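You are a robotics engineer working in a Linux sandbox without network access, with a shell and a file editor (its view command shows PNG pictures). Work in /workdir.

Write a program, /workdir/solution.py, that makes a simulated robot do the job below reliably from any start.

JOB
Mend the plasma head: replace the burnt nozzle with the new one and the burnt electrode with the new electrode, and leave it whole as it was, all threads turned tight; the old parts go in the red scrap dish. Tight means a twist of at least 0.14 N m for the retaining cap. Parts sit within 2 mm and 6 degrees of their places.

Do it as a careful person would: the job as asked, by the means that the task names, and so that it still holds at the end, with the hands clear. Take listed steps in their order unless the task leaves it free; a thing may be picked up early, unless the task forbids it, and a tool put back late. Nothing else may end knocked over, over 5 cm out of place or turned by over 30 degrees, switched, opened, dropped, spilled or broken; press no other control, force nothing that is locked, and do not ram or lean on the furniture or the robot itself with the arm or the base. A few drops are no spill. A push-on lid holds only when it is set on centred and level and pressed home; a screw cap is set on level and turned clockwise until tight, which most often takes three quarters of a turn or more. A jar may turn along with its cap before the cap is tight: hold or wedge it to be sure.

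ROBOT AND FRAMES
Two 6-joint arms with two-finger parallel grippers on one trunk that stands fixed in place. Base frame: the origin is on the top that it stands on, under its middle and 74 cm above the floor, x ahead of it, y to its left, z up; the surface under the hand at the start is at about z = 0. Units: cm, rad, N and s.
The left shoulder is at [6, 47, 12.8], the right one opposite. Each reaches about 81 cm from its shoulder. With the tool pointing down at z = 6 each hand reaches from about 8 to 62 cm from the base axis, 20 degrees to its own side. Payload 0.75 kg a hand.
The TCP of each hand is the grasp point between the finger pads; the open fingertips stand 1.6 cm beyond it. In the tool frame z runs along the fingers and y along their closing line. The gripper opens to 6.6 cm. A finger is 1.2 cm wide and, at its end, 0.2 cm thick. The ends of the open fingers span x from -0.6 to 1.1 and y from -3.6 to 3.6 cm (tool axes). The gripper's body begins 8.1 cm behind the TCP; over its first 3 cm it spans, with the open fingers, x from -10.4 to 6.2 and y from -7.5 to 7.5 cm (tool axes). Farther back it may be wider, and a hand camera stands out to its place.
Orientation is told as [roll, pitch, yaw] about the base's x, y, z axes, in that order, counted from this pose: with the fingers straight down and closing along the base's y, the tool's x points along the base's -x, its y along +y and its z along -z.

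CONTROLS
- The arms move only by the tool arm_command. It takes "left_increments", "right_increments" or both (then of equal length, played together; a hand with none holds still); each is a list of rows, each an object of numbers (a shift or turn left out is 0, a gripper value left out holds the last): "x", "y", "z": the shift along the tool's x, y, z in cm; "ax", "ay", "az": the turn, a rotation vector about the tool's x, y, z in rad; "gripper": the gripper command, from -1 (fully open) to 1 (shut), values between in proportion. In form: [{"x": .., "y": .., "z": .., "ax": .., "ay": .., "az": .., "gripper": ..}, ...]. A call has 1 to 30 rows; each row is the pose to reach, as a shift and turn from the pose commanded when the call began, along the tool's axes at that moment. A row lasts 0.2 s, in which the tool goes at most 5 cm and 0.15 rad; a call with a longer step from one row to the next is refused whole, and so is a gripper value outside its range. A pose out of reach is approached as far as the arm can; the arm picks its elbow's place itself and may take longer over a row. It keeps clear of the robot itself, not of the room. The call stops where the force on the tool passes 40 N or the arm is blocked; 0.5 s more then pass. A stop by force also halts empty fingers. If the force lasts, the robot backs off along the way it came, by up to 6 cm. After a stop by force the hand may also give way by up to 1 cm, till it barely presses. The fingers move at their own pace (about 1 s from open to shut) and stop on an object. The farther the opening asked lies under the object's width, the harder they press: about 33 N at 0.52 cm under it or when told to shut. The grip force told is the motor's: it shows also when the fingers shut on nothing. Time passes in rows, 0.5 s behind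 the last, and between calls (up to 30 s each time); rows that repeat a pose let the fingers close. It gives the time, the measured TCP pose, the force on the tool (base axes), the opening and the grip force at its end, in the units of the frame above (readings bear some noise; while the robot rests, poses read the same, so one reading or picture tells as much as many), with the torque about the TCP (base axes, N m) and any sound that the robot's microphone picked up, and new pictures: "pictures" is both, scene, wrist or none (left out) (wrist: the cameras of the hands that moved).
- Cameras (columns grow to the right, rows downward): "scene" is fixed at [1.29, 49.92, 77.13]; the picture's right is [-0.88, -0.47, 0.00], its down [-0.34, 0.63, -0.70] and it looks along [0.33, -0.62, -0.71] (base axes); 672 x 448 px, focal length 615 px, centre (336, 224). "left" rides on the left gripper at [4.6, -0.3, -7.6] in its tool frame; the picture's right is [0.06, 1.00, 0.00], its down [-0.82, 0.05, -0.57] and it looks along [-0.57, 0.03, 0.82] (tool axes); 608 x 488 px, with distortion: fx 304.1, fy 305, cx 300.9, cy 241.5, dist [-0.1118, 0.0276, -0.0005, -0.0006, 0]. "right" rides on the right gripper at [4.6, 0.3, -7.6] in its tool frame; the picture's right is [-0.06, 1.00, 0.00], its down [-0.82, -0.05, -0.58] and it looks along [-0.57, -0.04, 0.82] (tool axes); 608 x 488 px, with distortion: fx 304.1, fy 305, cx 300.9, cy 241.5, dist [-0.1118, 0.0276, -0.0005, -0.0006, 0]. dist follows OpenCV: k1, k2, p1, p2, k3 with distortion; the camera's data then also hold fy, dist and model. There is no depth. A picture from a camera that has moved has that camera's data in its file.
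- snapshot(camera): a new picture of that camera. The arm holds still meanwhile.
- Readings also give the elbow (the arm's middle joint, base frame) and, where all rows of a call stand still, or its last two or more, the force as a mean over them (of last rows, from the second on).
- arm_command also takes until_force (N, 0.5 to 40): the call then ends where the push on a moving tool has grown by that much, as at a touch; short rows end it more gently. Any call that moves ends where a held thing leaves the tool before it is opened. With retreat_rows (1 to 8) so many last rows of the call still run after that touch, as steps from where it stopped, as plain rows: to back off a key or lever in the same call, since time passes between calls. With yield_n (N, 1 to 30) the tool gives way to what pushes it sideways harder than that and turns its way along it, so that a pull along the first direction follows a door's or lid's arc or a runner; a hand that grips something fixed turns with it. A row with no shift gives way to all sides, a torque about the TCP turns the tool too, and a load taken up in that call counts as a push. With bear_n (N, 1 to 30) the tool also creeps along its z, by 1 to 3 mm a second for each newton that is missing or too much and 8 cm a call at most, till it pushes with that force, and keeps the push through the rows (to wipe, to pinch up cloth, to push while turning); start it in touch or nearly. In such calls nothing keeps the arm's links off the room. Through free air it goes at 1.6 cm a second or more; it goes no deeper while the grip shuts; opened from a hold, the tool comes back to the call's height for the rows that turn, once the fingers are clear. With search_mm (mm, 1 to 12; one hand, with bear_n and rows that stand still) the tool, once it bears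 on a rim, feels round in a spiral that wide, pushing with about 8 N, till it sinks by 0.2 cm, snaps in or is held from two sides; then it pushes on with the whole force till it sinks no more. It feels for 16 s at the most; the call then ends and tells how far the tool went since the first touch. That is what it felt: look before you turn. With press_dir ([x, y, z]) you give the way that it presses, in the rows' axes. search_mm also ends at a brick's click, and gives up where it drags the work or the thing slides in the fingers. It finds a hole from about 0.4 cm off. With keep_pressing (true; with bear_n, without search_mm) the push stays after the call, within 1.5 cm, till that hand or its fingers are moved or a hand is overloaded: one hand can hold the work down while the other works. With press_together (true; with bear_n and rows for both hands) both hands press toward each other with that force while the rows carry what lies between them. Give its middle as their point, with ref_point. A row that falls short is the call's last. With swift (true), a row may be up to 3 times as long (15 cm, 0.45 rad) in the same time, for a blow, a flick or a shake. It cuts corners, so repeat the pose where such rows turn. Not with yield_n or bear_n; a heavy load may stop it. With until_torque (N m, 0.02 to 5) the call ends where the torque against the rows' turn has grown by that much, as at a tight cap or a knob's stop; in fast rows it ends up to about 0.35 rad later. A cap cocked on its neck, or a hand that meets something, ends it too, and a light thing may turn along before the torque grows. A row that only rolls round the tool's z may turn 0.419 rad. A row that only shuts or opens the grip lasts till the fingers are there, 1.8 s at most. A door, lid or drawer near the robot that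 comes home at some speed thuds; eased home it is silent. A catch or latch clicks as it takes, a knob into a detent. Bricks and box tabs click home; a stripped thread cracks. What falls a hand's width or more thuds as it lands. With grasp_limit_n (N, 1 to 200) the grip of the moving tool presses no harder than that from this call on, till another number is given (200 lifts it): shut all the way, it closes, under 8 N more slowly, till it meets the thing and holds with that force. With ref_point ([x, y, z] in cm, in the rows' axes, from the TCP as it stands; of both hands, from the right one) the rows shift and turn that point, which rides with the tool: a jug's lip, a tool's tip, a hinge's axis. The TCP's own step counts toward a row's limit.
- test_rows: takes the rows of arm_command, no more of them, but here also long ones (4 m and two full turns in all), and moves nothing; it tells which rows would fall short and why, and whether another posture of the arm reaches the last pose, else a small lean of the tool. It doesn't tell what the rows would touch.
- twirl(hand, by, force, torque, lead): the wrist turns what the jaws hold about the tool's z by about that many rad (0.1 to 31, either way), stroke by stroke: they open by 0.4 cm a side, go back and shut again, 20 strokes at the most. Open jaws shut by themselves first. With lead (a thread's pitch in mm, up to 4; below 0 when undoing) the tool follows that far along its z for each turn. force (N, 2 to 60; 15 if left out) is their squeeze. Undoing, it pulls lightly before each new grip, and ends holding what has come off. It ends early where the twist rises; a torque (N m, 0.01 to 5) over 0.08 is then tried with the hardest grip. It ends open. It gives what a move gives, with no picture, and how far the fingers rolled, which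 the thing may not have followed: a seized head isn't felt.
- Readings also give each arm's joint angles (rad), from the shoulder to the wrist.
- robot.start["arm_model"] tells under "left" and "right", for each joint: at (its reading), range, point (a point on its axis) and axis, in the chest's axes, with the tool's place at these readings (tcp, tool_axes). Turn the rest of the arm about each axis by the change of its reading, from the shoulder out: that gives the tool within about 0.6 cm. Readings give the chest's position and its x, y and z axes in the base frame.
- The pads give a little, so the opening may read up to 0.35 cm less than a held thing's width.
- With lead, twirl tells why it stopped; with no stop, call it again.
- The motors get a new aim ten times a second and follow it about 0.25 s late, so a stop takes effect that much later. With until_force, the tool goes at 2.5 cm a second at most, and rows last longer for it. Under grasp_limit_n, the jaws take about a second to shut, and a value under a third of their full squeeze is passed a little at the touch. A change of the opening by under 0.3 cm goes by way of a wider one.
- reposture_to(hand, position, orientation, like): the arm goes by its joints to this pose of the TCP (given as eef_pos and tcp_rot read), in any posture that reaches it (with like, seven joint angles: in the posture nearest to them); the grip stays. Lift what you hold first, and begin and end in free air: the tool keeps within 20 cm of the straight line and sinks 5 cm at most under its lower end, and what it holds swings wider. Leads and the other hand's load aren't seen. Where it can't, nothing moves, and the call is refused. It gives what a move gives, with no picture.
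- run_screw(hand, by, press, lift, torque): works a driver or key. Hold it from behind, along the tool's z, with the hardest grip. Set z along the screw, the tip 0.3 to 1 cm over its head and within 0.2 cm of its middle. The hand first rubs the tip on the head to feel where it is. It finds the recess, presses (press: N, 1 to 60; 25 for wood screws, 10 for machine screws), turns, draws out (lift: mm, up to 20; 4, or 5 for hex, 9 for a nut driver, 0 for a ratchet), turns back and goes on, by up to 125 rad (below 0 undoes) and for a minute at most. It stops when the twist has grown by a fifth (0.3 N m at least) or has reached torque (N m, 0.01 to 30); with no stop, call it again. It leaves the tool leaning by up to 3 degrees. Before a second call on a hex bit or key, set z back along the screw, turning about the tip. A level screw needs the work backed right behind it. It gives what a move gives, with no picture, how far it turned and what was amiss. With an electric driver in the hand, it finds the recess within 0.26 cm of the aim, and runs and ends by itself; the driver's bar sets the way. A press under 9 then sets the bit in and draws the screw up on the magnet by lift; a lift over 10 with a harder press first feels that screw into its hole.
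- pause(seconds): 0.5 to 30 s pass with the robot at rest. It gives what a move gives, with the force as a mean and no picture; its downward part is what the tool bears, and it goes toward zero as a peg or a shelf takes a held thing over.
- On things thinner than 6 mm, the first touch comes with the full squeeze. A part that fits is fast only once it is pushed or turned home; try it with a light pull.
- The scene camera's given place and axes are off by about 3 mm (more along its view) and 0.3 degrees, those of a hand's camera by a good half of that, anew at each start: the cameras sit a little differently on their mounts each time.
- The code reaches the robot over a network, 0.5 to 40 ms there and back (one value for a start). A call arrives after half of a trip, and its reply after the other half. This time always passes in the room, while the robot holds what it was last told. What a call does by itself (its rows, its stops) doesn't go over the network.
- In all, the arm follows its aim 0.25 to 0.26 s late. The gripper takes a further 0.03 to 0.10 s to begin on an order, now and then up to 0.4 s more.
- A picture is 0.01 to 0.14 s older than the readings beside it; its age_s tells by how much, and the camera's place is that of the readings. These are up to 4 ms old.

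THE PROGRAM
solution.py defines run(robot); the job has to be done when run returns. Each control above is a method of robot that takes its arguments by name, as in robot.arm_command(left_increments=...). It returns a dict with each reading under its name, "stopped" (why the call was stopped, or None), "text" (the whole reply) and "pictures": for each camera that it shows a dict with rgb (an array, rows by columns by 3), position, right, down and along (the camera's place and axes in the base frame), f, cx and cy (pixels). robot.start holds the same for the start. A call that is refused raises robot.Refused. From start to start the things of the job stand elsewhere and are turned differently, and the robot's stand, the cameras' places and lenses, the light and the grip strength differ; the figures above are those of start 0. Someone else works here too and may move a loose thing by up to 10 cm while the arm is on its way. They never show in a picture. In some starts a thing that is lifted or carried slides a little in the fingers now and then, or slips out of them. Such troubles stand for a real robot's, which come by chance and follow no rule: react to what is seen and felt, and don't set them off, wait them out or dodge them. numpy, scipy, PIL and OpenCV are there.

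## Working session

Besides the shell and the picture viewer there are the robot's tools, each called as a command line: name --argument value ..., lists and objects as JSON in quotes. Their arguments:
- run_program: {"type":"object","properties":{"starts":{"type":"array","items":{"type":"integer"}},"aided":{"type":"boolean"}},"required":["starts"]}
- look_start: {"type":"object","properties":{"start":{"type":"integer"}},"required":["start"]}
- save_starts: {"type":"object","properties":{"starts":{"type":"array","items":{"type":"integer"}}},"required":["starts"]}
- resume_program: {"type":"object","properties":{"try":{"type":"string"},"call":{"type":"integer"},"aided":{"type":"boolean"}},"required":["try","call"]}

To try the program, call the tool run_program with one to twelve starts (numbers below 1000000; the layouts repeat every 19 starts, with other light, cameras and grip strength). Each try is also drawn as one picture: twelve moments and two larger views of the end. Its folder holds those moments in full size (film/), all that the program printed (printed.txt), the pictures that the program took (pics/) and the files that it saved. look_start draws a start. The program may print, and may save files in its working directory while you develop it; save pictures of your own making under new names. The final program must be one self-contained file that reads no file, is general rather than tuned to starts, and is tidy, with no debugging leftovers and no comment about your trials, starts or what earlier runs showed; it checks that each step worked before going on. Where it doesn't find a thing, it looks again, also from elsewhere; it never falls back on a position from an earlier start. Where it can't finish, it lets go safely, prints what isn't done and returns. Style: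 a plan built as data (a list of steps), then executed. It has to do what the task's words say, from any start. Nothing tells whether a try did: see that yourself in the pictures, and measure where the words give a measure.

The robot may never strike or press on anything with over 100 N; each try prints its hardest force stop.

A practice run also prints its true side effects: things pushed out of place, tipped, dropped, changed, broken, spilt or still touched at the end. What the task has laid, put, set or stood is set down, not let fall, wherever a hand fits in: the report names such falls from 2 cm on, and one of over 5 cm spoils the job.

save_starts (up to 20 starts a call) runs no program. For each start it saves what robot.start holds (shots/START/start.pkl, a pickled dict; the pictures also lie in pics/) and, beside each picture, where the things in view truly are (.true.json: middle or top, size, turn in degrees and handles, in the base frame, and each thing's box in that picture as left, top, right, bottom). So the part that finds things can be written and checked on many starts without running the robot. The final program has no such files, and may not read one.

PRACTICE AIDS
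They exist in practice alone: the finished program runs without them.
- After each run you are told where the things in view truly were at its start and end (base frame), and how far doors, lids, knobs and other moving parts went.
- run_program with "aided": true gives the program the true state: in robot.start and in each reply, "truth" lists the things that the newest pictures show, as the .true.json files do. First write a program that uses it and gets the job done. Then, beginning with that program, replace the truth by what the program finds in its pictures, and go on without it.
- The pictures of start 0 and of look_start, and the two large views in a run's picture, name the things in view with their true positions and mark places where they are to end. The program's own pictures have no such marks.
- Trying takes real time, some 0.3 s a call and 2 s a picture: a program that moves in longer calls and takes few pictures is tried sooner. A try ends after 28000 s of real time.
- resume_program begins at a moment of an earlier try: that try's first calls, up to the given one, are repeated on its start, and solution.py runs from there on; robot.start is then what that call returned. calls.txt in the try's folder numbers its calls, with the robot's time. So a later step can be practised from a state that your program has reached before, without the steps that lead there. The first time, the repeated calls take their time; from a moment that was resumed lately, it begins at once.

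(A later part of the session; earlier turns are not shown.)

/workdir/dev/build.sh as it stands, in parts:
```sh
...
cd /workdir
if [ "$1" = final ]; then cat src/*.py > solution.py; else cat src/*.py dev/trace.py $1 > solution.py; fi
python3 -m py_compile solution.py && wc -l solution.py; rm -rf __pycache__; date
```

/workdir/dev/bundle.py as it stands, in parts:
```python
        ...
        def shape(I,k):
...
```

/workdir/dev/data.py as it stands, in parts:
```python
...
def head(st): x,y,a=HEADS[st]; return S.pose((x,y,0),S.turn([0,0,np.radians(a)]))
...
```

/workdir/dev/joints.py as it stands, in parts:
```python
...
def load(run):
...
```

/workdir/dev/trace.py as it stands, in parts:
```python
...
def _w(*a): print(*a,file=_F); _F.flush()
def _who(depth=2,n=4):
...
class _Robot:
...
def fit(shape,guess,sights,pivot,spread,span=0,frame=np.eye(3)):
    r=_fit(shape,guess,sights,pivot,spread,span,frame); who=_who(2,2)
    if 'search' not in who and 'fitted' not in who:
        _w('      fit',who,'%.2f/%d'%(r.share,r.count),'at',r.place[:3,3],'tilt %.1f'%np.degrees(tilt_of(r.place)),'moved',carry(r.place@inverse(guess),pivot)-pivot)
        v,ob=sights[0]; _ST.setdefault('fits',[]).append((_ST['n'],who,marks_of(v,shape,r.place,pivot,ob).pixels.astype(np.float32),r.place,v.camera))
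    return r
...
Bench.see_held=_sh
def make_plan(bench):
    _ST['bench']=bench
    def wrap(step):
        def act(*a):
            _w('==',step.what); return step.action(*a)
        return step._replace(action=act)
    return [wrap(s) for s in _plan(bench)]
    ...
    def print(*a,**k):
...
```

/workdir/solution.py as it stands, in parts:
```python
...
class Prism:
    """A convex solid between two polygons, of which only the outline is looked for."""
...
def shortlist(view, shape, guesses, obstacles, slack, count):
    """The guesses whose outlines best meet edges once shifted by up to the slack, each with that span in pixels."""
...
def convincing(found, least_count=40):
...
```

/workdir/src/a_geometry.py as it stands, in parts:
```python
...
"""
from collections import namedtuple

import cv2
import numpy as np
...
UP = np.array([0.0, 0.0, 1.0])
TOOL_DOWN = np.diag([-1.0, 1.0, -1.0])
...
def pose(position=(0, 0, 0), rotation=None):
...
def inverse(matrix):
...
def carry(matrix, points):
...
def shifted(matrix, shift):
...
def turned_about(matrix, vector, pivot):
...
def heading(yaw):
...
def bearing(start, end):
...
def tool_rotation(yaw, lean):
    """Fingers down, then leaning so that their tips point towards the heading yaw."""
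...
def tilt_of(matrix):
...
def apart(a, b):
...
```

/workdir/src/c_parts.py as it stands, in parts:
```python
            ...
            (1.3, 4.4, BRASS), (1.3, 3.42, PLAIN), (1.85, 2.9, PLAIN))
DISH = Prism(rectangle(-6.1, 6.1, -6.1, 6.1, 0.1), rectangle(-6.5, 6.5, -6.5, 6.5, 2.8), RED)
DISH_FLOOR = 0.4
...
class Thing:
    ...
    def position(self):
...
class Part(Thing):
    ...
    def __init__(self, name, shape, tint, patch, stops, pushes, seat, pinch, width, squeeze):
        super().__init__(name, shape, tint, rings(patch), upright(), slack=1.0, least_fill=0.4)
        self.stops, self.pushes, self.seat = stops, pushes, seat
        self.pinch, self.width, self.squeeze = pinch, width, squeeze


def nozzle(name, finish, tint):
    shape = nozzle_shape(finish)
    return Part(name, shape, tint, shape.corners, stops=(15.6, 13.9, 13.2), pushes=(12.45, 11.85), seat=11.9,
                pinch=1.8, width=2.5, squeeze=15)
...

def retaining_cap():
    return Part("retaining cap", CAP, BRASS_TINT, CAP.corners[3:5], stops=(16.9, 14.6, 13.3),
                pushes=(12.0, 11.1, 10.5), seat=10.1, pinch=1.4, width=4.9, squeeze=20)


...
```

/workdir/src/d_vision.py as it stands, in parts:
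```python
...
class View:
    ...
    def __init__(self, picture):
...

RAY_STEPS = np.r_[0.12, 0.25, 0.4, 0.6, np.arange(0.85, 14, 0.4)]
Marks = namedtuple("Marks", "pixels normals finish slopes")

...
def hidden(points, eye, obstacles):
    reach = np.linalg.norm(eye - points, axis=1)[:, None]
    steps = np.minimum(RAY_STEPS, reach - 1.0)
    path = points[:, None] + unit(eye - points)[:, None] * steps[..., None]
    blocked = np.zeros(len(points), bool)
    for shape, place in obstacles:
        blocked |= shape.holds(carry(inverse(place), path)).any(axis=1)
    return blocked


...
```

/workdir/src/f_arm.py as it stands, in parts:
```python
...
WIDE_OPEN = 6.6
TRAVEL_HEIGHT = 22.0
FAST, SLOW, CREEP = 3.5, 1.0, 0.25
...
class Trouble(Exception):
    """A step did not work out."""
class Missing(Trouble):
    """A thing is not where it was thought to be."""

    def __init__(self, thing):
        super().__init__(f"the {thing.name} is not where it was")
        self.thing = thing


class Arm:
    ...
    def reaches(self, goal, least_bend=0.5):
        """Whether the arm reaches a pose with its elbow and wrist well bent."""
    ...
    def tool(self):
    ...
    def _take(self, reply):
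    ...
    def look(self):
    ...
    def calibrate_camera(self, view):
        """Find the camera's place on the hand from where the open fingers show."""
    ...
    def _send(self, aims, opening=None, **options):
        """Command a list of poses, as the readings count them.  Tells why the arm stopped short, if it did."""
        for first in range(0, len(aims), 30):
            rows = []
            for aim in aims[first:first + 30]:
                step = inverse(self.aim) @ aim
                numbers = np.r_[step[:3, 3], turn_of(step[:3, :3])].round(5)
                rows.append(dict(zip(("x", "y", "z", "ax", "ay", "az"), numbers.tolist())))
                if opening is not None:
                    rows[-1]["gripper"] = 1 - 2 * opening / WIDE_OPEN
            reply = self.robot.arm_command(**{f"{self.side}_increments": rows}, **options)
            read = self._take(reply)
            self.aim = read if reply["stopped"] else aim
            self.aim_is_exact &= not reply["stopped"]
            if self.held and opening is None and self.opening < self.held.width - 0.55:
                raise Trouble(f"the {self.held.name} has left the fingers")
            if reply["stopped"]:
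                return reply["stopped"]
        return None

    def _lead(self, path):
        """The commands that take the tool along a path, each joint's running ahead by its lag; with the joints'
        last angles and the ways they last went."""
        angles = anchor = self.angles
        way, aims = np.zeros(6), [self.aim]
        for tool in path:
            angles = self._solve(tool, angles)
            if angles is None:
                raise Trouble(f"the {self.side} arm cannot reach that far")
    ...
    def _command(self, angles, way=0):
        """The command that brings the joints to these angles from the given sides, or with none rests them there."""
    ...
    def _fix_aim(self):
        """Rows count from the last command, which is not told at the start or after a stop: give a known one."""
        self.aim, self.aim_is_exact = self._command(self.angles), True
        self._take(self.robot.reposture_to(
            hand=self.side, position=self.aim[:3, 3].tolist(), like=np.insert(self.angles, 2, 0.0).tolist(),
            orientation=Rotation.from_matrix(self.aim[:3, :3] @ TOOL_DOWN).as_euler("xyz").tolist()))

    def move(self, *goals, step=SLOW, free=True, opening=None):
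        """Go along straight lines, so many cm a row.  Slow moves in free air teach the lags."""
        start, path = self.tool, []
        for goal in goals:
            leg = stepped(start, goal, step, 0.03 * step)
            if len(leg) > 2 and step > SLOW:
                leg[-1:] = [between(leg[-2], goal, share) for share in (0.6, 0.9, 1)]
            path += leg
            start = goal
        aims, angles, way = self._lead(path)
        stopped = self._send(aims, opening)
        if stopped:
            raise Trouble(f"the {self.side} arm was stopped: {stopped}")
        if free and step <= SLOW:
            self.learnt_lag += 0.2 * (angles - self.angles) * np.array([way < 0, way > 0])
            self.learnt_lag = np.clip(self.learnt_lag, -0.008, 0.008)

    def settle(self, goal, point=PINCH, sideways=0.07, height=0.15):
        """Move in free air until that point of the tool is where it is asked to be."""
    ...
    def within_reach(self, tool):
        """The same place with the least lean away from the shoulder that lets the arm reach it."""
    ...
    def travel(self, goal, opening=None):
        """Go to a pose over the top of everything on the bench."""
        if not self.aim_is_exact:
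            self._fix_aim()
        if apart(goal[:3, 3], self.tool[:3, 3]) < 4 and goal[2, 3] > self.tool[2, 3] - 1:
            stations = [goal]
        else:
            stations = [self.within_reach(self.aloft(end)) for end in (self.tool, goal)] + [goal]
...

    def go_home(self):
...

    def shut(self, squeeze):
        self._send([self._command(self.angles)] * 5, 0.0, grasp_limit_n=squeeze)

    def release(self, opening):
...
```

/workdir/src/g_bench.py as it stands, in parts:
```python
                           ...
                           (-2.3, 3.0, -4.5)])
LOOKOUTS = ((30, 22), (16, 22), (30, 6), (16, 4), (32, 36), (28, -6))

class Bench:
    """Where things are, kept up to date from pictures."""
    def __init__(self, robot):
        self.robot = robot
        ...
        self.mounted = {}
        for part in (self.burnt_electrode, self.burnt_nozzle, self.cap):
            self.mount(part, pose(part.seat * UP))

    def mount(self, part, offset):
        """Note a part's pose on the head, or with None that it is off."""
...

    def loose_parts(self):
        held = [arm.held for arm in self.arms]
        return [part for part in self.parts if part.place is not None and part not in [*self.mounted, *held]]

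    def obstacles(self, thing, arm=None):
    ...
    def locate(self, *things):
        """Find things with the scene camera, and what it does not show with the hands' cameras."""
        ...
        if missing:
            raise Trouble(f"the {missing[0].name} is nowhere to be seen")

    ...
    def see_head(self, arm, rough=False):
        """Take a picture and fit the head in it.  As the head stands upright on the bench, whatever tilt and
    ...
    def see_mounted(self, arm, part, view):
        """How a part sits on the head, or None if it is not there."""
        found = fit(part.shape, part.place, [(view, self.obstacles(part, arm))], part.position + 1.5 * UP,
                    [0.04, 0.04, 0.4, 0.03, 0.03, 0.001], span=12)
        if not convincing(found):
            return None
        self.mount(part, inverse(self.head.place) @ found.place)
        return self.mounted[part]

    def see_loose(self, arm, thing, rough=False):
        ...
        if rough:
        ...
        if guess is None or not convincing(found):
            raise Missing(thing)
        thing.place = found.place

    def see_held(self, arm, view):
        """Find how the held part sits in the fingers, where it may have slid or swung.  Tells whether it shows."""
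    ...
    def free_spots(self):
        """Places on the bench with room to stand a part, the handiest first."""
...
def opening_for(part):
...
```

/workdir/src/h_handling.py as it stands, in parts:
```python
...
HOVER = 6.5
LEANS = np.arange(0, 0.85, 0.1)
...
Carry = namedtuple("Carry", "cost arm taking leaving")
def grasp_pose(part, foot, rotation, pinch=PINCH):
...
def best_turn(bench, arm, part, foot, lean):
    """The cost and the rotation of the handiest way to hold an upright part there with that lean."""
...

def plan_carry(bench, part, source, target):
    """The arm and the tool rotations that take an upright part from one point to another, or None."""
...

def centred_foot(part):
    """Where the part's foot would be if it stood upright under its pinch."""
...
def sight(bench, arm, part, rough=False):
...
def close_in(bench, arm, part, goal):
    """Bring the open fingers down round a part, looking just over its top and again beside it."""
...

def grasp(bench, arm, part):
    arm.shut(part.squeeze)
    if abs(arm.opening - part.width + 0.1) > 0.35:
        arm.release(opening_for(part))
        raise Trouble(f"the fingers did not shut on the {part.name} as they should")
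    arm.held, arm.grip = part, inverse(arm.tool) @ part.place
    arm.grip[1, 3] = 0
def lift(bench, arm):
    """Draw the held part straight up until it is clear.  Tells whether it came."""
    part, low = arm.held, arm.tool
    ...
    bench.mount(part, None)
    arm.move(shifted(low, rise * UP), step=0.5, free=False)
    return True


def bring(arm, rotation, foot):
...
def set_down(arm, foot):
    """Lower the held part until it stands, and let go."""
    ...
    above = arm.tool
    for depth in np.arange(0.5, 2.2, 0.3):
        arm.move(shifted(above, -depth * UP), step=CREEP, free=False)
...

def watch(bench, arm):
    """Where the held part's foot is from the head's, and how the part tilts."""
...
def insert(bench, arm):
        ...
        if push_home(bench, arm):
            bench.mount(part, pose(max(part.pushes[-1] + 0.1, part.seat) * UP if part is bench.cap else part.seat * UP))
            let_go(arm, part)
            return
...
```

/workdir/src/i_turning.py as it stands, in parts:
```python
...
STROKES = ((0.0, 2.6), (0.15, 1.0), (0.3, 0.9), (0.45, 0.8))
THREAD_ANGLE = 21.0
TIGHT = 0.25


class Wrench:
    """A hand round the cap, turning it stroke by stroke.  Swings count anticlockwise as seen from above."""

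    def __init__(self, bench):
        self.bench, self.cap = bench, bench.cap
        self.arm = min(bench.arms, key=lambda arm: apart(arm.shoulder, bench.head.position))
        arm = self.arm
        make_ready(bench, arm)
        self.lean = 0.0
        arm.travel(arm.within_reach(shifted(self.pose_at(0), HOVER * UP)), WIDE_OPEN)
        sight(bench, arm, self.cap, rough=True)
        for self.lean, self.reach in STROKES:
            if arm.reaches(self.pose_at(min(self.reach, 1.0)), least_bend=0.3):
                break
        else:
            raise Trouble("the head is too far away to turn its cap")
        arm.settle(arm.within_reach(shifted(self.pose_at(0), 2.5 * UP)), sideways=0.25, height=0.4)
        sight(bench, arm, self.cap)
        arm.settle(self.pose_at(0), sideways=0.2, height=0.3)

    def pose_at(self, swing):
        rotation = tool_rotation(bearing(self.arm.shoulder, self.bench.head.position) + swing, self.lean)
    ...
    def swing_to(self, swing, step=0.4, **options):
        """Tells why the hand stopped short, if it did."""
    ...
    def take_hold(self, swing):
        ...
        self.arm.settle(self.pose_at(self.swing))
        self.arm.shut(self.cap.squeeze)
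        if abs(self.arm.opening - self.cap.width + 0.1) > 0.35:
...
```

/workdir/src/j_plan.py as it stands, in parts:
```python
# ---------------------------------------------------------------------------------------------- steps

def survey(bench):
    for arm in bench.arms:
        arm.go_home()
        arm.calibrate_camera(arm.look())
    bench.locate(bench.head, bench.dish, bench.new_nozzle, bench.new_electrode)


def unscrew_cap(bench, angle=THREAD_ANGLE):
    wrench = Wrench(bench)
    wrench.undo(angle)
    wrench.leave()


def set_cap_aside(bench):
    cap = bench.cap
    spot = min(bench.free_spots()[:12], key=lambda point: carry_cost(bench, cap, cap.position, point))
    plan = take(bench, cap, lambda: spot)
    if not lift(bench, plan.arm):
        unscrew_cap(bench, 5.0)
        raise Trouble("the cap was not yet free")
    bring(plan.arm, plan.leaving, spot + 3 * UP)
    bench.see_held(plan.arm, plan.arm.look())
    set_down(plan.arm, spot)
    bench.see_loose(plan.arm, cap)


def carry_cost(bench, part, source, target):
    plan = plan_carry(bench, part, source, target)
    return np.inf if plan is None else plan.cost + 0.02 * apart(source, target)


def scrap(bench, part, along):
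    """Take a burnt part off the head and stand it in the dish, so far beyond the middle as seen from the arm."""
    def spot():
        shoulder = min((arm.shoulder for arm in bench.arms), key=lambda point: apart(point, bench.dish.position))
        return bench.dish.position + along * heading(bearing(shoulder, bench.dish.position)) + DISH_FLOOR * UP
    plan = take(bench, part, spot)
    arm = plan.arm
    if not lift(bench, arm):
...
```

View /workdir/view/f13.png

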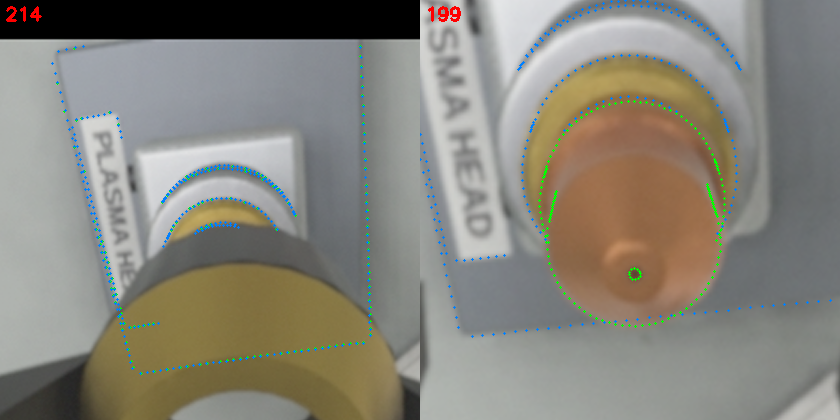

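```bash
cd /workdir && for r in runs/012_* runs/013_*; do echo "$r $(grep -h '   seated' $r/trace.txt | sed -e 's/   seated//' -e 's/array//' -e 's/\(0\.0[0-9][0-9]\)[0-9]*/\1/' -e 's/new //' -e 's/retaining //' | tr -s ' ' | tr '\n' ' ')"; done; grep -h "   stroke" runs/013_*/trace.txt | grep -v None | cut -c1-220; cat runs/01[23]_*/trace.txt | grep -i -o "sound.*\|heard.*\|microphone.*" | sort | uniq -c; python3 - <<'E'
import pickle
s,log,f=pickle.load(open('runs/013_start4/log.pkl','rb'))
print(log[74][2]['text'][:300]); print([ (n,o.get('clock')) for n,(a,k,o) in enumerate(log,1)][70:76]); print(s['arm_model']['left']['range']); print(log[74][2].keys())
for r,n in (('013_start10',189),('013_start15',91)):
    s,log,f=pickle.load(open(f'runs/{r}/log.pkl','rb')); print([ (i,o.get('clock')) for i,(a,k,o) in enumerate(log,1)][n-4:n])
E
```

```text
runs/012_start1 
runs/012_start10 
runs/012_start2  electrode (([-0. , 0.01, 9.85]), 0.009)  nozzle (([-0. , 0.03, 11.59]), 0.014)  cap (([ 0.01, 0.01, 10.48]), 0.006)  (([-0.04, -0.04, 10.02]), 0.014) 
runs/012_start3  electrode (([-0.02, 0. , 9.91]), 0.002)  nozzle (([-0.01, 0.07, 12.02]), 0.023)  cap (([-0. , 0. , 10.55]), 0.014)  (([-0.02, 0.01, 10.1 ]), 0.013) 
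runs/012_start4 
runs/012_start5 
runs/012_start6  electrode (([ 0. , -0.01, 9.93]), 0.001)  nozzle (([-0.03, -0.02, 11.92]), 0.007)  cap (([-0.02, 0.02, 10.49]), 0.005)  (([-0.02, 0. , 10.01]), 0.004) 
runs/012_start7 
runs/012_start8  electrode (([-0. , 0. , 9.82]), 0.005)  nozzle (([ 0. , 0.02, 11.76]), 0.011)  cap (([ 0.01, 0.01, 10.54]), 0.009)  (([-0. , 0.02, 10.08]), 0.010) 
runs/012_start9  electrode (([-0. , -0.01, 9.97]), 0.023)  nozzle (([-0.04, 0.01, 11.82]), 0.029)  cap (([ 0.02, 0.01, 10.52]), 0.001)  (([ 0.01, -0.02, 10.05]), 0.003) 
runs/013_start1  electrode (([ 0.01, -0.01, 9.99]), 0.012)  nozzle (([ 0.01, -0.01, 11.9 ]), 0.008)  cap (([-0.02, 0.04, 10.52]), 0.007)  (([-0.02, 0.02, 10.05]), 0.006) 
runs/013_start10  electrode (([0.02, 0.01, 9.89]), 0.005)  nozzle (([-0.03, 0.03, 11.67]), 0.029) 
runs/013_start11  electrode (([0.01, 0.03, 9.91]), 0.011)  nozzle (([-0. , 0.05, 11.86]), 0.019)  cap (([-0.01, 0.01, 10.52]), 0.010)  (([ 0.01, 0.01, 10.06]), 0.007) 
runs/013_start13  electrode (([ 0. , -0.01, 10.01]), 0.012)  nozzle (([ 0.05, 0.03, 11.76]), 0.033) 
runs/013_start14  electrode (([0. , 0. , 9.92]), 0.002)  nozzle (([ 0.02, -0.01, 11.89]), 0.009)  cap (([-0.01, 0.02, 10.5 ]), 0.006)  (([-0.01, 0. , 10. ]), 0.001) 
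runs/013_start15 
runs/013_start16  electrode (([ 0.01, 0. , 10. ]), 0.012)  nozzle (([-0.02, 0.05, 11.83]), 0.032)  cap (([ 0. , -0.01, 10.46]), 0.000)  (([-0.03, -0.02, 9.97]), 0.011) 
runs/013_start17  electrode (([ 0. , -0. , 9.86]), 0.004)  nozzle (([ 0.04, 0.03, 11.85]), 0.001)  cap (([ 0.01, 0.01, 10.5 ]), 0.009)  (([ 0.02, -0.04, 10.03]), 0.001) 
runs/013_start18  electrode (([0.02, 0. , 9.99]), 0.019)  nozzle (([-0.01, 0.02, 11.83]), 0.005)  cap (([ 0.01, 0. , 10.52]), 0.002)  (([-0.03, -0. , 10.07]), 0.002) 
runs/013_start19  electrode (([-0.01, 0. , 9.87]), 0.012)  nozzle (([-0.04, 0.01, 11.59]), 0.034)  cap (([ 0.01, 0. , 10.48]), 0.012)  (([-0. , -0.03, 10.03]), 0.013) 
runs/013_start20  electrode (([0.03, 0.02, 9.96]), 0.012)  nozzle (([ 0.04, 0.04, 11.88]), 0.005)  cap (([-0.02, 0.02, 10.53]), 0.008)  (([-0.01, 0.01, 10.09]), 0.008) 
runs/013_start4 
   stroke stopped in row 20 (left hand): the torque grew by the amount asked; the commanded pose is now the measured one -0.7978863587393398 0.3061862040905388 10.216942142929623
   stroke stopped in row 21 (right hand): the torque grew by the amount asked; the commanded pose is now the measured one -0.9666265198413999 0.2729744971901615 10.132120866832556
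   stroke stopped in row 22 (left hand): the torque grew by the amount asked; the commanded pose is now the measured one -1.0937464191371669 0.2699244452780495 10.10600348416619
   stroke stopped in row 20 (left hand): the torque grew by the amount asked; the commanded pose is now the measured one -0.8137910163500578 0.2461383241339045 10.108451759587048
   stroke stopped in row 6 (right hand): the torque grew by the amount asked; the commanded pose is now the measured one 1.765857099207872 0.3055604549550507 10.056967238387502
   stroke stopped in row 20 (left hand): the torque grew by the amount asked; the commanded pose is now the measured one -0.7743572998328989 0.25424883929093 10.131004430148865
   stroke stopped in row 20 (right hand): the torque grew by the amount asked; the commanded pose is now the measured one -0.7916689895025131 0.28544929292530385 10.128809450272803
   stroke stopped in row 22 (left hand): the torque grew by the amount asked; the commanded pose is now the measured one -1.101176059694445 0.2781838535262573 10.197721779828205
clock: 107.8
left_eef_pos: [34.06, 10.11, 19.64]
left_tcp_rot: [0.0, 0.0, -0.992]
left_wrist_force: [3.0, -3.7, 2.4]
left_ft_torque: [0.19, 0.24, 0.0]
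left_gripper_width: 0.11
left_finger_force: 0.1
left_joint angles: [0.922, 0.368, 0.0, 1.169, 0.0, 1.604, -0.072]
left_elbow: [15.58, 33.87, 38.42]
r
[(71, 100.1), (72, 101.0), (73, 102.5), (74, 103.9), (75, 107.8), (76, None)]
[[-3.05433, 3.05433], [-1.81514, 1.22173], [0.0, 0.0], [0.03491, 3.10669], [-3.05433, 3.05433], [-1.8326, 2.19911], [-3.05433, 3.05433]]
dict_keys(['stopped', 'text', 'clock', 'left_eef_pos', 'left_tcp_rot', 'left_wrist_force', 'left_ft_torque', 'left_gripper_width', 'left_finger_force', 'left_joint angles', 'left_elbow', 'right_eef_pos', 'right_tcp_rot', 'right_wrist_force', 'right_ft_torque', 'right_gripper_width', 'right_finger_force', 'right_joint angles', 'right_elbow', "left joints allow a turn about the tool's z of", 'chest position', 'chest axes', 'stopped in row 12 (left hand)', 'truth'])
[(186, 238.5), (187, 240.0), (188, 241.3), (189, 243.8)]
[(88, 123.5), (89, 125.0), (90, 126.3), (91, 128.6)]
```

View /workdir/start0/pics/000_scene.png

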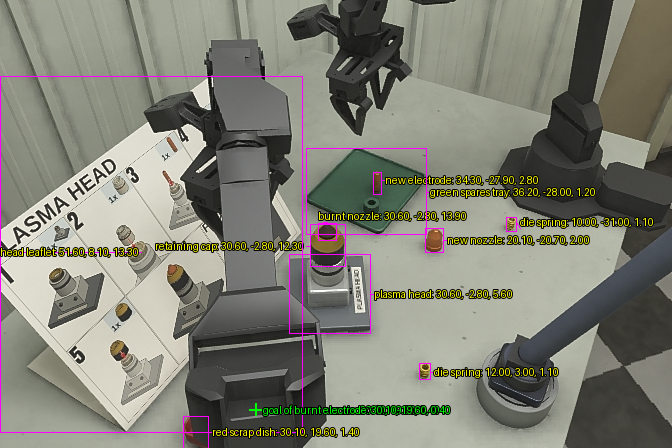

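```bash
cd /workdir && python3 - <<'E'
import json,glob,numpy as np
for k in range(19):
    T={}
    for f in glob.glob(f'shots/{k}/**/*.true.json',recursive=True):
        d=json.load(open(f)); d=d if isinstance(d,list) else d.get('things',d)
        for t in d:
            if 'centre' in t: T[(t['name'],tuple(t['centre']))]=t
    out=[]
    for nm in ('new nozzle','new electrode'):
        p=[c for (n,c) in T if n==nm]
        if not p: out.append(nm+' unseen'); continue
        p=np.array(p[0]); near=sorted((round(float(np.hypot(*(np.array(c)-p)[:2])),1),n) for (n,c) in T if n!=nm)[:3]
        out.append(f'{nm} {p} {near}')
    print(k,*out)
print(set(n for n,c in T)); print([t for t in T.values() if 'tray' in t['name'] or 'spring' in t['name']])
E
```

```text
0 new nozzle [ 20.1 -20.7   2. ] [(14.4, 'die spring'), (15.9, 'new electrode'), (17.7, 'green spares tray')] new electrode [ 34.3 -27.9   2.8] [(1.9, 'green spares tray'), (15.9, 'new nozzle'), (24.5, 'die spring')]
1 new nozzle [ 15.5 -23.2   2. ] [(5.9, 'die spring'), (6.8, 'new electrode'), (20.8, 'green spares tray')] new electrode [ 21.7 -26.    2.3] [(6.8, 'new nozzle'), (12.7, 'die spring'), (17.5, 'green spares tray')]
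2 new nozzle [ 31.3 -21.    2.5] [(6.0, 'green spares tray'), (21.3, 'die spring'), (23.0, 'new electrode')] new electrode [ 10.7 -10.7   2.3] [(10.3, 'die spring'), (21.6, 'burnt nozzle'), (21.6, 'plasma head')]
3 new nozzle [14.   8.3  2. ] [(5.1, 'die spring'), (21.9, 'burnt nozzle'), (21.9, 'plasma head')] new electrode [ 13.8 -22.7   2.3] [(4.2, 'die spring'), (25.3, 'green spares tray'), (31.0, 'new nozzle')]
4 new nozzle [ 9.  -8.3  2. ] [(12.7, 'die spring'), (21.5, 'die spring'), (26.2, 'green spares tray')] new electrode [ 38.4 -20.7   2.8] [(6.3, 'green spares tray'), (28.4, 'die spring'), (31.4, 'burnt nozzle')]
5 new nozzle [ 29.6 -22.8   2.5] [(5.3, 'green spares tray'), (15.6, 'new electrode'), (23.0, 'burnt nozzle')] new electrode [ 20.1 -10.4   2.3] [(15.6, 'new nozzle'), (15.7, 'die spring'), (17.1, 'green spares tray')]
6 new nozzle [ 31.  -29.9   2. ] [(17.2, 'green spares tray'), (22.8, 'die spring'), (24.5, 'new electrode')] new electrode [20.1 -8.   2.3] [(15.1, 'green spares tray'), (16.5, 'die spring'), (21.8, 'red scrap dish')]
7 new nozzle [ 28.1 -18.5   2.5] [(7.9, 'green spares tray'), (9.8, 'new electrode'), (18.3, 'die spring')] new electrode [ 37.8 -17.2   2.8] [(4.0, 'green spares tray'), (9.8, 'new nozzle'), (25.2, 'burnt nozzle')]
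8 new nozzle [ 25.7 -31.2   2.5] [(5.0, 'green spares tray'), (13.4, 'new electrode'), (15.7, 'die spring')] new electrode [ 26.6 -17.8   2.8] [(8.9, 'green spares tray'), (13.4, 'new nozzle'), (19.0, 'burnt nozzle')]
9 new nozzle [ 37.6 -23.3   2.5] [(5.7, 'green spares tray'), (11.8, 'new electrode'), (25.4, 'burnt nozzle')] new electrode [ 27.  -28.4   2.8] [(7.1, 'green spares tray'), (11.8, 'new nozzle'), (17.2, 'die spring')]
10 new nozzle [ 32.5 -17.1   2.5] [(6.5, 'new electrode'), (6.7, 'green spares tray'), (16.3, 'burnt nozzle')] new electrode [ 35.6 -22.8   2.8] [(3.9, 'green spares tray'), (6.5, 'new nozzle'), (22.3, 'burnt nozzle')]
11 new nozzle [ 20.3 -21.    2. ] [(14.3, 'green spares tray'), (14.4, 'die spring'), (20.6, 'new electrode')] new electrode [ 39.1 -29.4   2.8] [(6.3, 'green spares tray'), (20.6, 'new nozzle'), (28.9, 'burnt nozzle')]
12 new nozzle [24.7  0.5  2. ] [(12.9, 'die spring'), (13.5, 'burnt nozzle'), (13.5, 'plasma head')] new electrode [ 32.2 -24.    2.8] [(3.2, 'green spares tray'), (23.3, 'die spring'), (23.8, 'burnt nozzle')]
13 new nozzle [16.7 -8.2  2. ] [(15.4, 'green spares tray'), (21.6, 'new electrode'), (21.7, 'die spring')] new electrode [ 34.5 -20.4   2.8] [(6.4, 'green spares tray'), (21.6, 'new nozzle'), (28.2, 'burnt nozzle')]
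14 new nozzle [ 31.9 -26.3   2. ] [(15.2, 'green spares tray'), (34.5, 'new electrode'), (35.5, 'burnt nozzle')] new electrode [15.5  4.1  2.3] [(9.6, 'die spring'), (24.3, 'green spares tray'), (24.4, 'red scrap dish')]
15 new nozzle [ 33.2 -12.9   2. ] [(5.2, 'new electrode'), (15.8, 'green spares tray'), (19.1, 'burnt nozzle')] new electrode [ 28.  -12.7   2.3] [(5.2, 'new nozzle'), (16.0, 'burnt nozzle'), (16.0, 'plasma head')]
16 new nozzle [13.3  8.2  2. ] [(5.0, 'die spring'), (16.9, 'burnt nozzle'), (16.9, 'plasma head')] new electrode [ 30.7 -21.3   2.8] [(4.5, 'green spares tray'), (31.0, 'burnt nozzle'), (31.0, 'plasma head')]
17 new nozzle [ 27.9 -26.8   2.5] [(6.8, 'green spares tray'), (20.8, 'new electrode'), (26.7, 'burnt nozzle')] new electrode [ 14.5 -10.9   2.3] [(14.1, 'die spring'), (20.8, 'new nozzle'), (23.2, 'burnt nozzle')]
18 new nozzle [ 27.4 -27.7   2. ] [(10.5, 'green spares tray'), (15.4, 'new electrode'), (18.6, 'die spring')] new electrode [ 32.1 -13.    2.8] [(6.7, 'green spares tray'), (15.4, 'new nozzle'), (22.5, 'burnt nozzle')]
{'red scrap dish', 'retaining cap', 'insulating bush', 'green spares tray', 'burnt nozzle', 'head leaflet', 'new electrode', 'plasma head', 'die spring', 'new nozzle'}
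[{'name': 'green spares tray', 'centre': [26.9, -17.2, 1.2], 'size': [18.0, 16.0, 2.3], 'yaw': -86.0, 'tilt': 0, 'foot_top_z': [0.0, 2.3], 'box': [-14, -10, 75, 153]}, {'name': 'die spring', 'centre': [12.0, 13.0, 1.1], 'size': [1.4, 1.4, 2.2], 'yaw': -85.0, 'tilt': 0, 'foot_top_z': [0.0, 2.2]}, {'name': 'die spring', 'centre': [10.0, -21.0, 1.1], 'size': [1.4, 1.4, 2.2], 'yaw': -99.0, 'tilt': 0, 'foot_top_z': [0.0, 2.2]}]
```

```bash
cd /workdir && cp -r src /tmp/src_v13 && python3 - <<'E'
import re
def sub(path, old, new, count=1):
    s=open(path).read(); assert s.count(old)>=1, (path, old); 
    if count==1: assert s.count(old)==1, (path, old, s.count(old))
    open(path,'w').write(s.replace(old,new))

# vision: occlusion along the whole ray
sub('src/d_vision.py','RAY_STEPS = np.r_[0.12, 0.25, 0.4, 0.6, np.arange(0.85, 14, 0.4)]\n',
 'STEPS_FROM_POINT = np.r_[0.12, 0.25, 0.4, 0.6, np.arange(0.85, 14, 0.4)]\nSTEPS_FROM_EYE = np.arange(3, 12, 0.5)\n')
sub('src/d_vision.py','''    steps = np.minimum(RAY_STEPS, reach - 1.0)
''','''    steps = np.c_[np.minimum(STEPS_FROM_POINT, reach - 1.0), np.maximum(reach - STEPS_FROM_EYE, 1.0)]
''')

# arm
sub('src/f_arm.py','''    def __init__(self, thing):
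        super().__init__(f"the {thing.name} is not where it was")
        self.thing = thing
''','''    def __init__(self, thing, how="is not where it was"):
        super().__init__(f"the {thing.name} {how}")
        self.thing = thing
''')
sub('src/f_arm.py','''            reply = self.robot.arm_command(**{f"{self.side}_increments": rows}, **options)
            read = self._take(reply)
            self.aim = read if reply["stopped"] else aim
            self.aim_is_exact &= not reply["stopped"]
            if self.held and opening is None and self.opening < self.held.width - 0.55:
                raise Trouble(f"the {self.held.name} has left the fingers")
            if reply["stopped"]:
                return reply["stopped"]
        return None
''','''            try:
                reply = self.robot.arm_command(**{f"{self.side}_increments": rows}, **options)
            except self.robot.Refused as refusal:
                raise Trouble(f"the {self.side} arm refused a move: {refusal}") from refusal
            read, stopped = self._take(reply), reply["stopped"]
            self.aim = read if stopped else aim
            self.aim_is_exact &= not stopped
            if self.held and (self.opening < 0.4 * self.held.width or "left the tool" in (stopped or "")):
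                self._lose()
            if stopped:
                return stopped
        return None

    def _lose(self):
        part = self.held
        part.place, self.held, self.grip = self.tool @ self.grip, None, None
        raise Missing(part, "has slipped out of the fingers")
''')
sub('src/f_arm.py','''        self.aim, self.aim_is_exact = self._command(self.angles), True
        self._take(self.robot.reposture_to(
            hand=self.side, position=self.aim[:3, 3].tolist(), like=np.insert(self.angles, 2, 0.0).tolist(),
            orientation=Rotation.from_matrix(self.aim[:3, :3] @ TOOL_DOWN).as_euler("xyz").tolist()))
''','''        aim = self._command(self.angles)
        with suppress(self.robot.Refused):
            self._take(self.robot.reposture_to(
                hand=self.side, position=aim[:3, 3].tolist(), like=np.insert(self.angles, 2, 0.0).tolist(),
                orientation=Rotation.from_matrix(aim[:3, :3] @ TOOL_DOWN).as_euler("xyz").tolist()))
            self.aim, self.aim_is_exact = aim, True
''')
sub('src/a_geometry.py','from collections import namedtuple\n','from collections import namedtuple\nfrom contextlib import suppress\n')
sub('src/f_arm.py','''    def shut(self, squeeze):''','''    def withdraw(self):
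        """Draw the hand gently up from whatever it is at.  Only a held part comes along."""
        if self.tool[2, 3] < TRAVEL_HEIGHT:
            if not self.held:
                self.release(self.opening + 2)
            self.move(self.within_reach(shifted(self.tool, 4 * UP)), free=False)

    def shut(self, squeeze):''')
E
grep -n "def search" -A8 src/e_finding.py
```

```text
39:def search(view, thing, obstacles=()):
40-    """The fits of a thing anywhere in a picture, the best first."""
41-    spread = [thing.slack, thing.slack, 0.4, 0.02, 0.02, 0.2]
42-    fits = [fit(thing.shape, guess, [(view, obstacles)], guess[:3, 3], spread, span)
43-            for guess, span in shortlist(view, thing.shape, guesses(view, thing), (), thing.slack, 6)]
44-    return sorted(filter(convincing, fits), key=lambda found: -found.merit)
45-
46-
47-def room_map(view, points):
```

```bash
cd /workdir && python3 - <<'E'
def sub(path, old, new):
    s=open(path).read(); assert s.count(old)==1, (path, old, s.count(old))
    open(path,'w').write(s.replace(old,new))

sub('src/c_parts.py','''pushes=(12.0, 11.1, 10.5), seat=10.1,''','''pushes=(12.0, 11.1, 10.5), seat=10.55,''')
sub('src/c_parts.py','''DISH = Prism(''','''CAP_SCREWED_HOME = 10.1
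DISH = Prism(''')
sub('src/c_parts.py','''        self.pinch, self.width, self.squeeze = pinch, width, squeeze
''','''        self.pinch, self.width, self.squeeze = pinch, width, squeeze

    @property
    def middle(self):
        return carry(self.place, self.shape.height / 2 * UP)
''')

sub('src/f_arm.py','''        if not self.aim_is_exact:
            self._fix_aim()
        if apart(goal''','''        if apart(goal''')
sub('src/f_arm.py','''        start, path = self.tool, []
''','''        if free and not self.aim_is_exact:
            self._fix_aim()
        start, path = self.tool, []
''')

B='src/g_bench.py'
sub(B,'''        for part in (self.burnt_electrode, self.burnt_nozzle, self.cap):
            self.mount(part, pose(part.seat * UP))
''','''        self.seat(self.burnt_electrode)
        self.seat(self.burnt_nozzle)
        self.mount(self.cap, pose(CAP_SCREWED_HOME * UP))

    def seat(self, part):
        self.mount(part, pose(part.seat * UP))
''')
sub(B,'''    def loose_parts(self):
        held = [arm.held for arm in self.arms]
        return [part for part in self.parts if part.place is not None and part not in [*self.mounted, *held]]
''','''    def nearest_arm(self, point):
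        return min(self.arms, key=lambda arm: apart(arm.shoulder, point))

    def holder(self, part):
        return next((arm for arm in self.arms if arm.held is part), None)

    def loose_parts(self):
        return [part for part in self.parts
                if part.place is not None and part not in self.mounted and not self.holder(part)]

    def is_seated(self, part):
        offset = self.mounted.get(part)
        return offset is not None and offset[2, 3] < part.seat + 0.3 and tilt_of(offset) < 0.1

    def is_in_dish(self, part):
        return part in self.loose_parts() and np.abs(carry(inverse(self.dish.place), part.middle)[:2]).max() < 6
''')
sub(B,'''            raise Trouble(f"the {missing[0].name} is nowhere to be seen")''','''            raise Missing(missing[0], "is nowhere to be seen")''')
sub(B,'''        """How a part sits on the head, or None if it is not there."""
        found = fit(part.shape, part.place, [(view, self.obstacles(part, arm))], part.position + 1.5 * UP,
                    [0.04, 0.04, 0.4, 0.03, 0.03, 0.001], span=12)
        if not convincing(found):
            return None
        self.mount(part, inverse(self.head.place) @ found.place)
        return self.mounted[part]
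''','''        """Find how a part sits on the head, where it may also be cocked.  Tells whether it shows there."""
        obstacles = self.obstacles(part, arm)

        def fitted(guess, span, sideways, tilt):
            return fit(part.shape, guess, [(view, obstacles)], carry(guess, 1.5 * UP),
                       [sideways, sideways, 0.4, tilt, tilt, 0.001], span)
        found = fitted(part.place, 12, 0.04, 0.03)
        if not convincing(found):
            others = [self.head.place @ turned_about(pose(height * UP), tilt, (height + 2) * UP)
                      for height in part.seat + np.arange(0, 2.2, 0.7) for tilt in COCKINGS]
            trials = shortlist(view, part.shape, others, obstacles, 0.3, 5)
            found = max((fitted(*trial, 0.15, 0.08) for trial in trials), key=lambda trial: trial.merit, default=found)
        if convincing(found):
            self.mount(part, inverse(self.head.place) @ found.place)
        return convincing(found)
''')
sub(B,'''LOOKOUTS = (''','''COCKINGS = [np.zeros(3)] + [tilt * heading(yaw) for tilt in (0.15, 0.3) for yaw in np.arange(8) * np.pi / 4]
LOOKOUTS = (''')
sub(B,'''            raise Missing(thing)
        thing.place = found.place
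''','''            raise Missing(thing)
        thing.place = found.place
        return view
''')

H='src/h_handling.py'
s=open(H).read()
a=s.index('def plan_carry('); b=s.index('def centred_foot(')
s=s[:a]+'''def plan_carry(bench, part, target):
    """The arm and the tool rotations that take a part from where it is to stand on a point, or None."""
    holder = bench.holder(part)
    if holder:
        leaving = best_turn(bench, holder, part, target, np.arctan2(-holder.grip[0, 2], -holder.grip[2, 2]))
        return leaving and Carry(leaving[0], holder, None, leaving[1])
    best = None
    for lean in LEANS:
        for arm in sorted(bench.arms, key=lambda arm: apart(arm.shoulder, target)):
            if best and best.cost <= lean:
                return best
            leaving = best_turn(bench, arm, part, target, lean)
            taking = leaving and best_turn(bench, arm, part, centred_foot(part), lean)
            if taking and (best is None or lean + taking[0] + leaving[0] < best.cost):
                best = Carry(lean + taking[0] + leaving[0], arm, taking[1], leaving[1])
    return best


def make_way(bench, arm):
    for other in bench.arms:
        if other is not arm:
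            other.go_home()


def look_at_head(bench, arm):
    """Take a picture of the whole head, from which the arm also takes its bearings."""
    make_way(bench, arm)
    towards = bearing(arm.shoulder, bench.head.position)
    back = max(4.0, apart(arm.shoulder, bench.head.position) - 57)
    place = bench.head.position - back * heading(towards) + 23 * UP
    arm.travel(arm.within_reach(pose(place, tool_rotation(towards, 0.2))), WIDE_OPEN)
    return bench.see_head(arm, rough=True)


def approach(bench, arm, part, rotation):
    """Bring the open hand over a part and look.  Tells whether the part is still about where it was."""
    expected = part.position
    if not arm.levelled:
        look_at_head(bench, arm)
    make_way(bench, arm)
    rise = max(part.stops[0] - part.position[2], 5) if part in bench.mounted else HOVER
    arm.travel(arm.within_reach(grasp_pose(part, centred_foot(part) + rise * UP, rotation)), opening_for(part))
    sight(bench, arm, part, rough=True)
    return apart(part.position, expected) < 2


def pick_up(bench, part, target):
    """Get a part into a hand in such a way that it can be left at the target, which is given as a function."""
    for _ in range(4):
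        plan = plan_carry(bench, part, target())
        if plan is None:
            raise Trouble(f"the {part.name} cannot be carried there from where it is")
        if plan.arm.held is part:
            return plan
        if approach(bench, plan.arm, part, plan.taking):
            close_in(bench, plan.arm, part, lambda: grasp_pose(part, centred_foot(part), plan.taking))
            grasp(plan.arm, part)
            lift(bench, plan.arm)
            return plan
    raise Trouble(f"the {part.name} does not stay in one place")


'''+s[b:]
open(H,'w').write(s)
sub(H,'''def grasp(bench, arm, part):
    arm.shut(part.squeeze)
    if abs(arm.opening - part.width + 0.1) > 0.35:
        arm.release(opening_for(part))
        raise Trouble(f"the fingers did not shut on the {part.name} as they should")
    arm.held''','''def shut_on(arm, part):
    arm.shut(part.squeeze)
    if abs(arm.opening - part.width + 0.1) > 0.35:
        raise Missing(part, "is not between the fingers as it should be")


def grasp(arm, part):
    shut_on(arm, part)
    arm.held''')
sub(H,'''    """Draw the held part straight up until it is clear.  Tells whether it came."""''','''    """Try the held part with a light pull, and draw it straight up until it is clear."""''')
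sub(H,'''        arm.release(opening_for(part))
        return False
''','''        arm.release(opening_for(part))
        raise Trouble(f"the {part.name} does not come free")
''')
sub(H,'''    arm.move(shifted(low, rise * UP), step=0.5, free=False)
    return True
''','''    arm.move(shifted(low, rise * UP), step=0.5, free=False)
''')
sub(H,'''np.arange(0.5, 2.2, 0.3)''','''np.arange(0.5, 3.3, 0.3)''')
sub(H,'''            bench.mount(part, pose(max(part.pushes[-1] + 0.1, part.seat) * UP if part is bench.cap else part.seat * UP))
''','''            bench.seat(part)
''')
sub(H,'''def watch(bench, arm):''','''def set_aside(bench, part):
    """Stand a part on a free spot of the bench."""
    plans = ((spot, plan_carry(bench, part, spot)) for spot in bench.free_spots())
    costs = [(plan.cost + 0.02 * apart(spot, bench.head.position), spot)
             for spot, plan in islice(filter(lambda option: option[1], plans), 10)]
    if not costs:
        raise Trouble(f"there is no room for the {part.name}")
    spot = min(costs, key=lambda option: option[0])[1]
    plan = pick_up(bench, part, lambda: spot)
    bring(plan.arm, plan.leaving, spot + 3 * UP)
    bench.see_held(plan.arm, plan.arm.look())
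    set_down(plan.arm, spot)
    bench.see_loose(plan.arm, part)


def watch(bench, arm):''')
sub('src/a_geometry.py','from contextlib import suppress\n','from contextlib import suppress\nfrom itertools import islice\n')

T='src/i_turning.py'
s=open(T).read()
a=s.index('    def __init__(self, bench):'); b=s.index('    def pose_at(')
s=s[:a]+'''    def __init__(self, bench):
        self.bench, self.cap = bench, bench.cap
        self.arm = arm = bench.nearest_arm(bench.head.position)
        if not approach(bench, arm, self.cap, tool_rotation(bearing(arm.shoulder, bench.head.position), 0)):
            raise Trouble("the head has been moved")
        for self.lean, self.reach in STROKES:
            if arm.reaches(self.pose_at(min(self.reach, 1.0)), least_bend=0.3):
                break
        else:
            raise Trouble("the head is too far away to turn its cap")
        arm.settle(arm.within_reach(shifted(self.pose_at(0), 2.5 * UP)), sideways=0.25, height=0.4)
        sight(bench, arm, self.cap)
        arm.settle(self.pose_at(0), sideways=0.2, height=0.3)

'''+s[b:]
a=s.index('        self.arm.shut(self.cap.squeeze)')
s=s[:a]+'''        shut_on(self.arm, self.cap)

    def undo(self, angle):
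        for _ in range(int(np.ceil(angle / (2 * self.reach)))):
            self.take_hold(-self.reach)
            self.swing_to(self.reach, 0.3)
            self.arm.release(WIDE_OPEN)

    def meets_twist(self, reach, step, twist):
        """Make one stroke clockwise.  Tells whether the cap held against that twist."""
        self.take_hold(reach)
        self.arm.move(shifted(self.arm.tool, -0.15 * UP), step=CREEP, free=False)
        stopped = self.swing_to(-reach, step, until_torque=twist)
        self.arm.release(WIDE_OPEN)
        return "torque" in (stopped or "")

    def tighten(self):
        for _ in range(int(np.ceil(1.6 * THREAD_ANGLE / (2 * self.reach)))):
            if self.meets_twist(self.reach, 0.18, TIGHTENING_TWIST) and self.meets_twist(0.4, 0.06, PROVING_TWIST):
                return
        raise Trouble("the cap does not come tight")

    def leave(self):
        """Take the hand off and look.  Tells whether the cap is down at the foot of its thread."""
        self.swing_to(0.0)
        self.arm.move(self.arm.within_reach(shifted(self.arm.tool, 4 * UP)), free=False)
        if not self.bench.see_mounted(self.arm, self.cap, self.bench.see_head(self.arm)):
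            raise Missing(self.cap)
        return self.bench.mounted[self.cap][2, 3] < (CAP_SCREWED_HOME + self.cap.seat) / 2
'''
s=s.replace('TIGHT = 0.25\n','TIGHTENING_TWIST, PROVING_TWIST = 0.25, 0.2\n')
open(T,'w').write(s)

open('src/j_plan.py','w').write('''# ---------------------------------------------------------------------------------------------- steps

def survey(bench):
    for arm in bench.arms:
        arm.go_home()
        arm.calibrate_camera(arm.look())
    bench.locate(bench.head, bench.dish, bench.new_nozzle, bench.new_electrode)


def unscrew_cap(bench):
    wrench = Wrench(bench)
    wrench.undo(THREAD_ANGLE)
    if wrench.leave():
        raise Trouble("the cap has not risen on its thread")


def turn_cap_back(bench):
    if bench.cap in bench.mounted:
        wrench = Wrench(bench)
        wrench.undo(5.0)
        wrench.leave()


def set_cap_aside(bench):
    if bench.cap not in bench.loose_parts():
        set_aside(bench, bench.cap)


def scrap(bench, part, beyond):
    """Take a burnt part off the head and stand it in the dish, so far beyond the middle as seen from the arm."""
    def spot():
        middle = bench.dish.position
        return middle + beyond * heading(bearing(bench.nearest_arm(middle).shoulder, middle)) + DISH_FLOOR * UP
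    if not bench.is_in_dish(part):
        plan = pick_up(bench, part, spot)
        arm = plan.arm
        bring(arm, plan.leaving, spot() + 11 * UP)
        bench.see_loose(arm, bench.dish, rough=True)
        bring(arm, plan.leaving, spot() + 4 * UP)
        bench.see_held(arm, bench.see_loose(arm, bench.dish))
        set_down(arm, spot())
        bench.see_loose(arm, part)
    if not bench.is_in_dish(part):
        raise Trouble(f"the {part.name} is not in the dish")


def fit_part(bench, part):
    if not bench.is_seated(part):
        plan = pick_up(bench, part, lambda: bench.head.position + part.seat * UP)
        arm, short_of = plan.arm, 6 * plan.leaving[:, 2] * [1, 1, 0]
        bring(arm, plan.leaving, bench.head.position + (part.stops[0] + 1.0) * UP - short_of)
        insert(bench, arm)
        if not bench.see_mounted(arm, part, bench.see_head(arm)):
            raise Missing(part)
    if not bench.is_seated(part):
        raise Trouble(f"the {part.name} does not sit right")


def tighten_cap(bench):
    wrench = Wrench(bench)
    wrench.tighten()
    if not wrench.leave():
        raise Trouble("the cap has stuck before the end of its thread")


def clear_hands(bench):
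    for arm in bench.arms:
        arm.go_home()


# ------------------------------------------------------------------------------- setting things right

def find_again(bench, thing):
    """Look for a thing that has been moved or has fallen.  What was last over the head is first looked for on it."""
    if thing in bench.parts and thing.place is not None and apart(thing.position, bench.head.position) < 4:
        arm = bench.nearest_arm(bench.head.position)
        bench.seat(thing)
        if bench.see_mounted(arm, thing, look_at_head(bench, arm)):
            return
        bench.mount(thing, None)
    bench.locate(thing)


def recover(bench, trouble):
    """Get the hands clear; then find what went missing, or else set down what they hold, to take it afresh."""
    for arm in bench.arms:
        arm.withdraw()
    if isinstance(trouble, Missing):
        find_again(bench, trouble.thing)
    else:
        for arm in bench.arms:
            if arm.held:
                set_aside(bench, arm.held)


def give_up(bench):
    for _ in range(3):
        with suppress(Trouble):
            recover(bench, None)
            return clear_hands(bench)


# ----------------------------------------------------------------------------------------------- plan

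TRIES = 7
Step = namedtuple("Step", "what action arguments remedy", defaults=((), None))


def make_plan(bench):
    """Each action checks its own result.  A remedy is what to do before trying the action again."""
    return [
        Step("find the head, the dish and the new parts", survey),
        Step("unscrew the cap", unscrew_cap),
        Step("set the cap aside", set_cap_aside, remedy=turn_cap_back),
        Step("put the burnt nozzle in the dish", scrap, (bench.burnt_nozzle, 2.8)),
        Step("put the burnt electrode in the dish", scrap, (bench.burnt_electrode, -1.5)),
        Step("put the new electrode in", fit_part, (bench.new_electrode,)),
        Step("put the new nozzle on", fit_part, (bench.new_nozzle,)),
        Step("put the cap on", fit_part, (bench.cap,)),
        Step("screw the cap tight", tighten_cap, remedy=turn_cap_back),
        Step("take the hands away", clear_hands),
    ]


def carry_out(bench, step):
    """Tells whether the step was done, at once or after setting right what went wrong."""
    last_trouble = None
    for _ in range(TRIES):
        try:
            if last_trouble:
                recover(bench, last_trouble)
                if step.remedy:
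                    step.remedy(bench)
            step.action(bench, *step.arguments)
            return True
        except Trouble as trouble:
            print(f"Trying to {step.what}: {trouble}.")
            last_trouble = trouble
    return False


def run(robot):
    bench = Bench(robot)
    plan = make_plan(bench)
    for index, step in enumerate(plan):
        if not carry_out(bench, step):
            give_up(bench)
            print("Not done:", "; ".join(later.what for later in plan[index:]) + ".")
            return
    print("The head is mended.")
''')

sub('dev/trace.py','''def make_plan(bench):''','''_see_mounted=Bench.see_mounted
def _sm(self,arm,part,view):
    ok=_see_mounted(self,arm,part,view); o=self.mounted.get(part); who=_who(2,2)
    _w('      mounted' if who.startswith('sight') else '   seated',part.name,ok,o[:3,3],'tilt %.1f'%np.degrees(tilt_of(o)),who); return ok
Bench.see_mounted=_sm
def make_plan(bench):''')
sub('dev/trace.py',"""    if 'search' not in who and 'fitted' not in who:""","""    if 'search' not in who and ('fitted' not in who or 'see_mounted' in who):""")
E
dev/build.sh; python3 -m pyflakes solution.py 2>&1 | head
```

```text
1643 solution.py
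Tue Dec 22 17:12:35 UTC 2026
python3.13: No module named pyflakes
```

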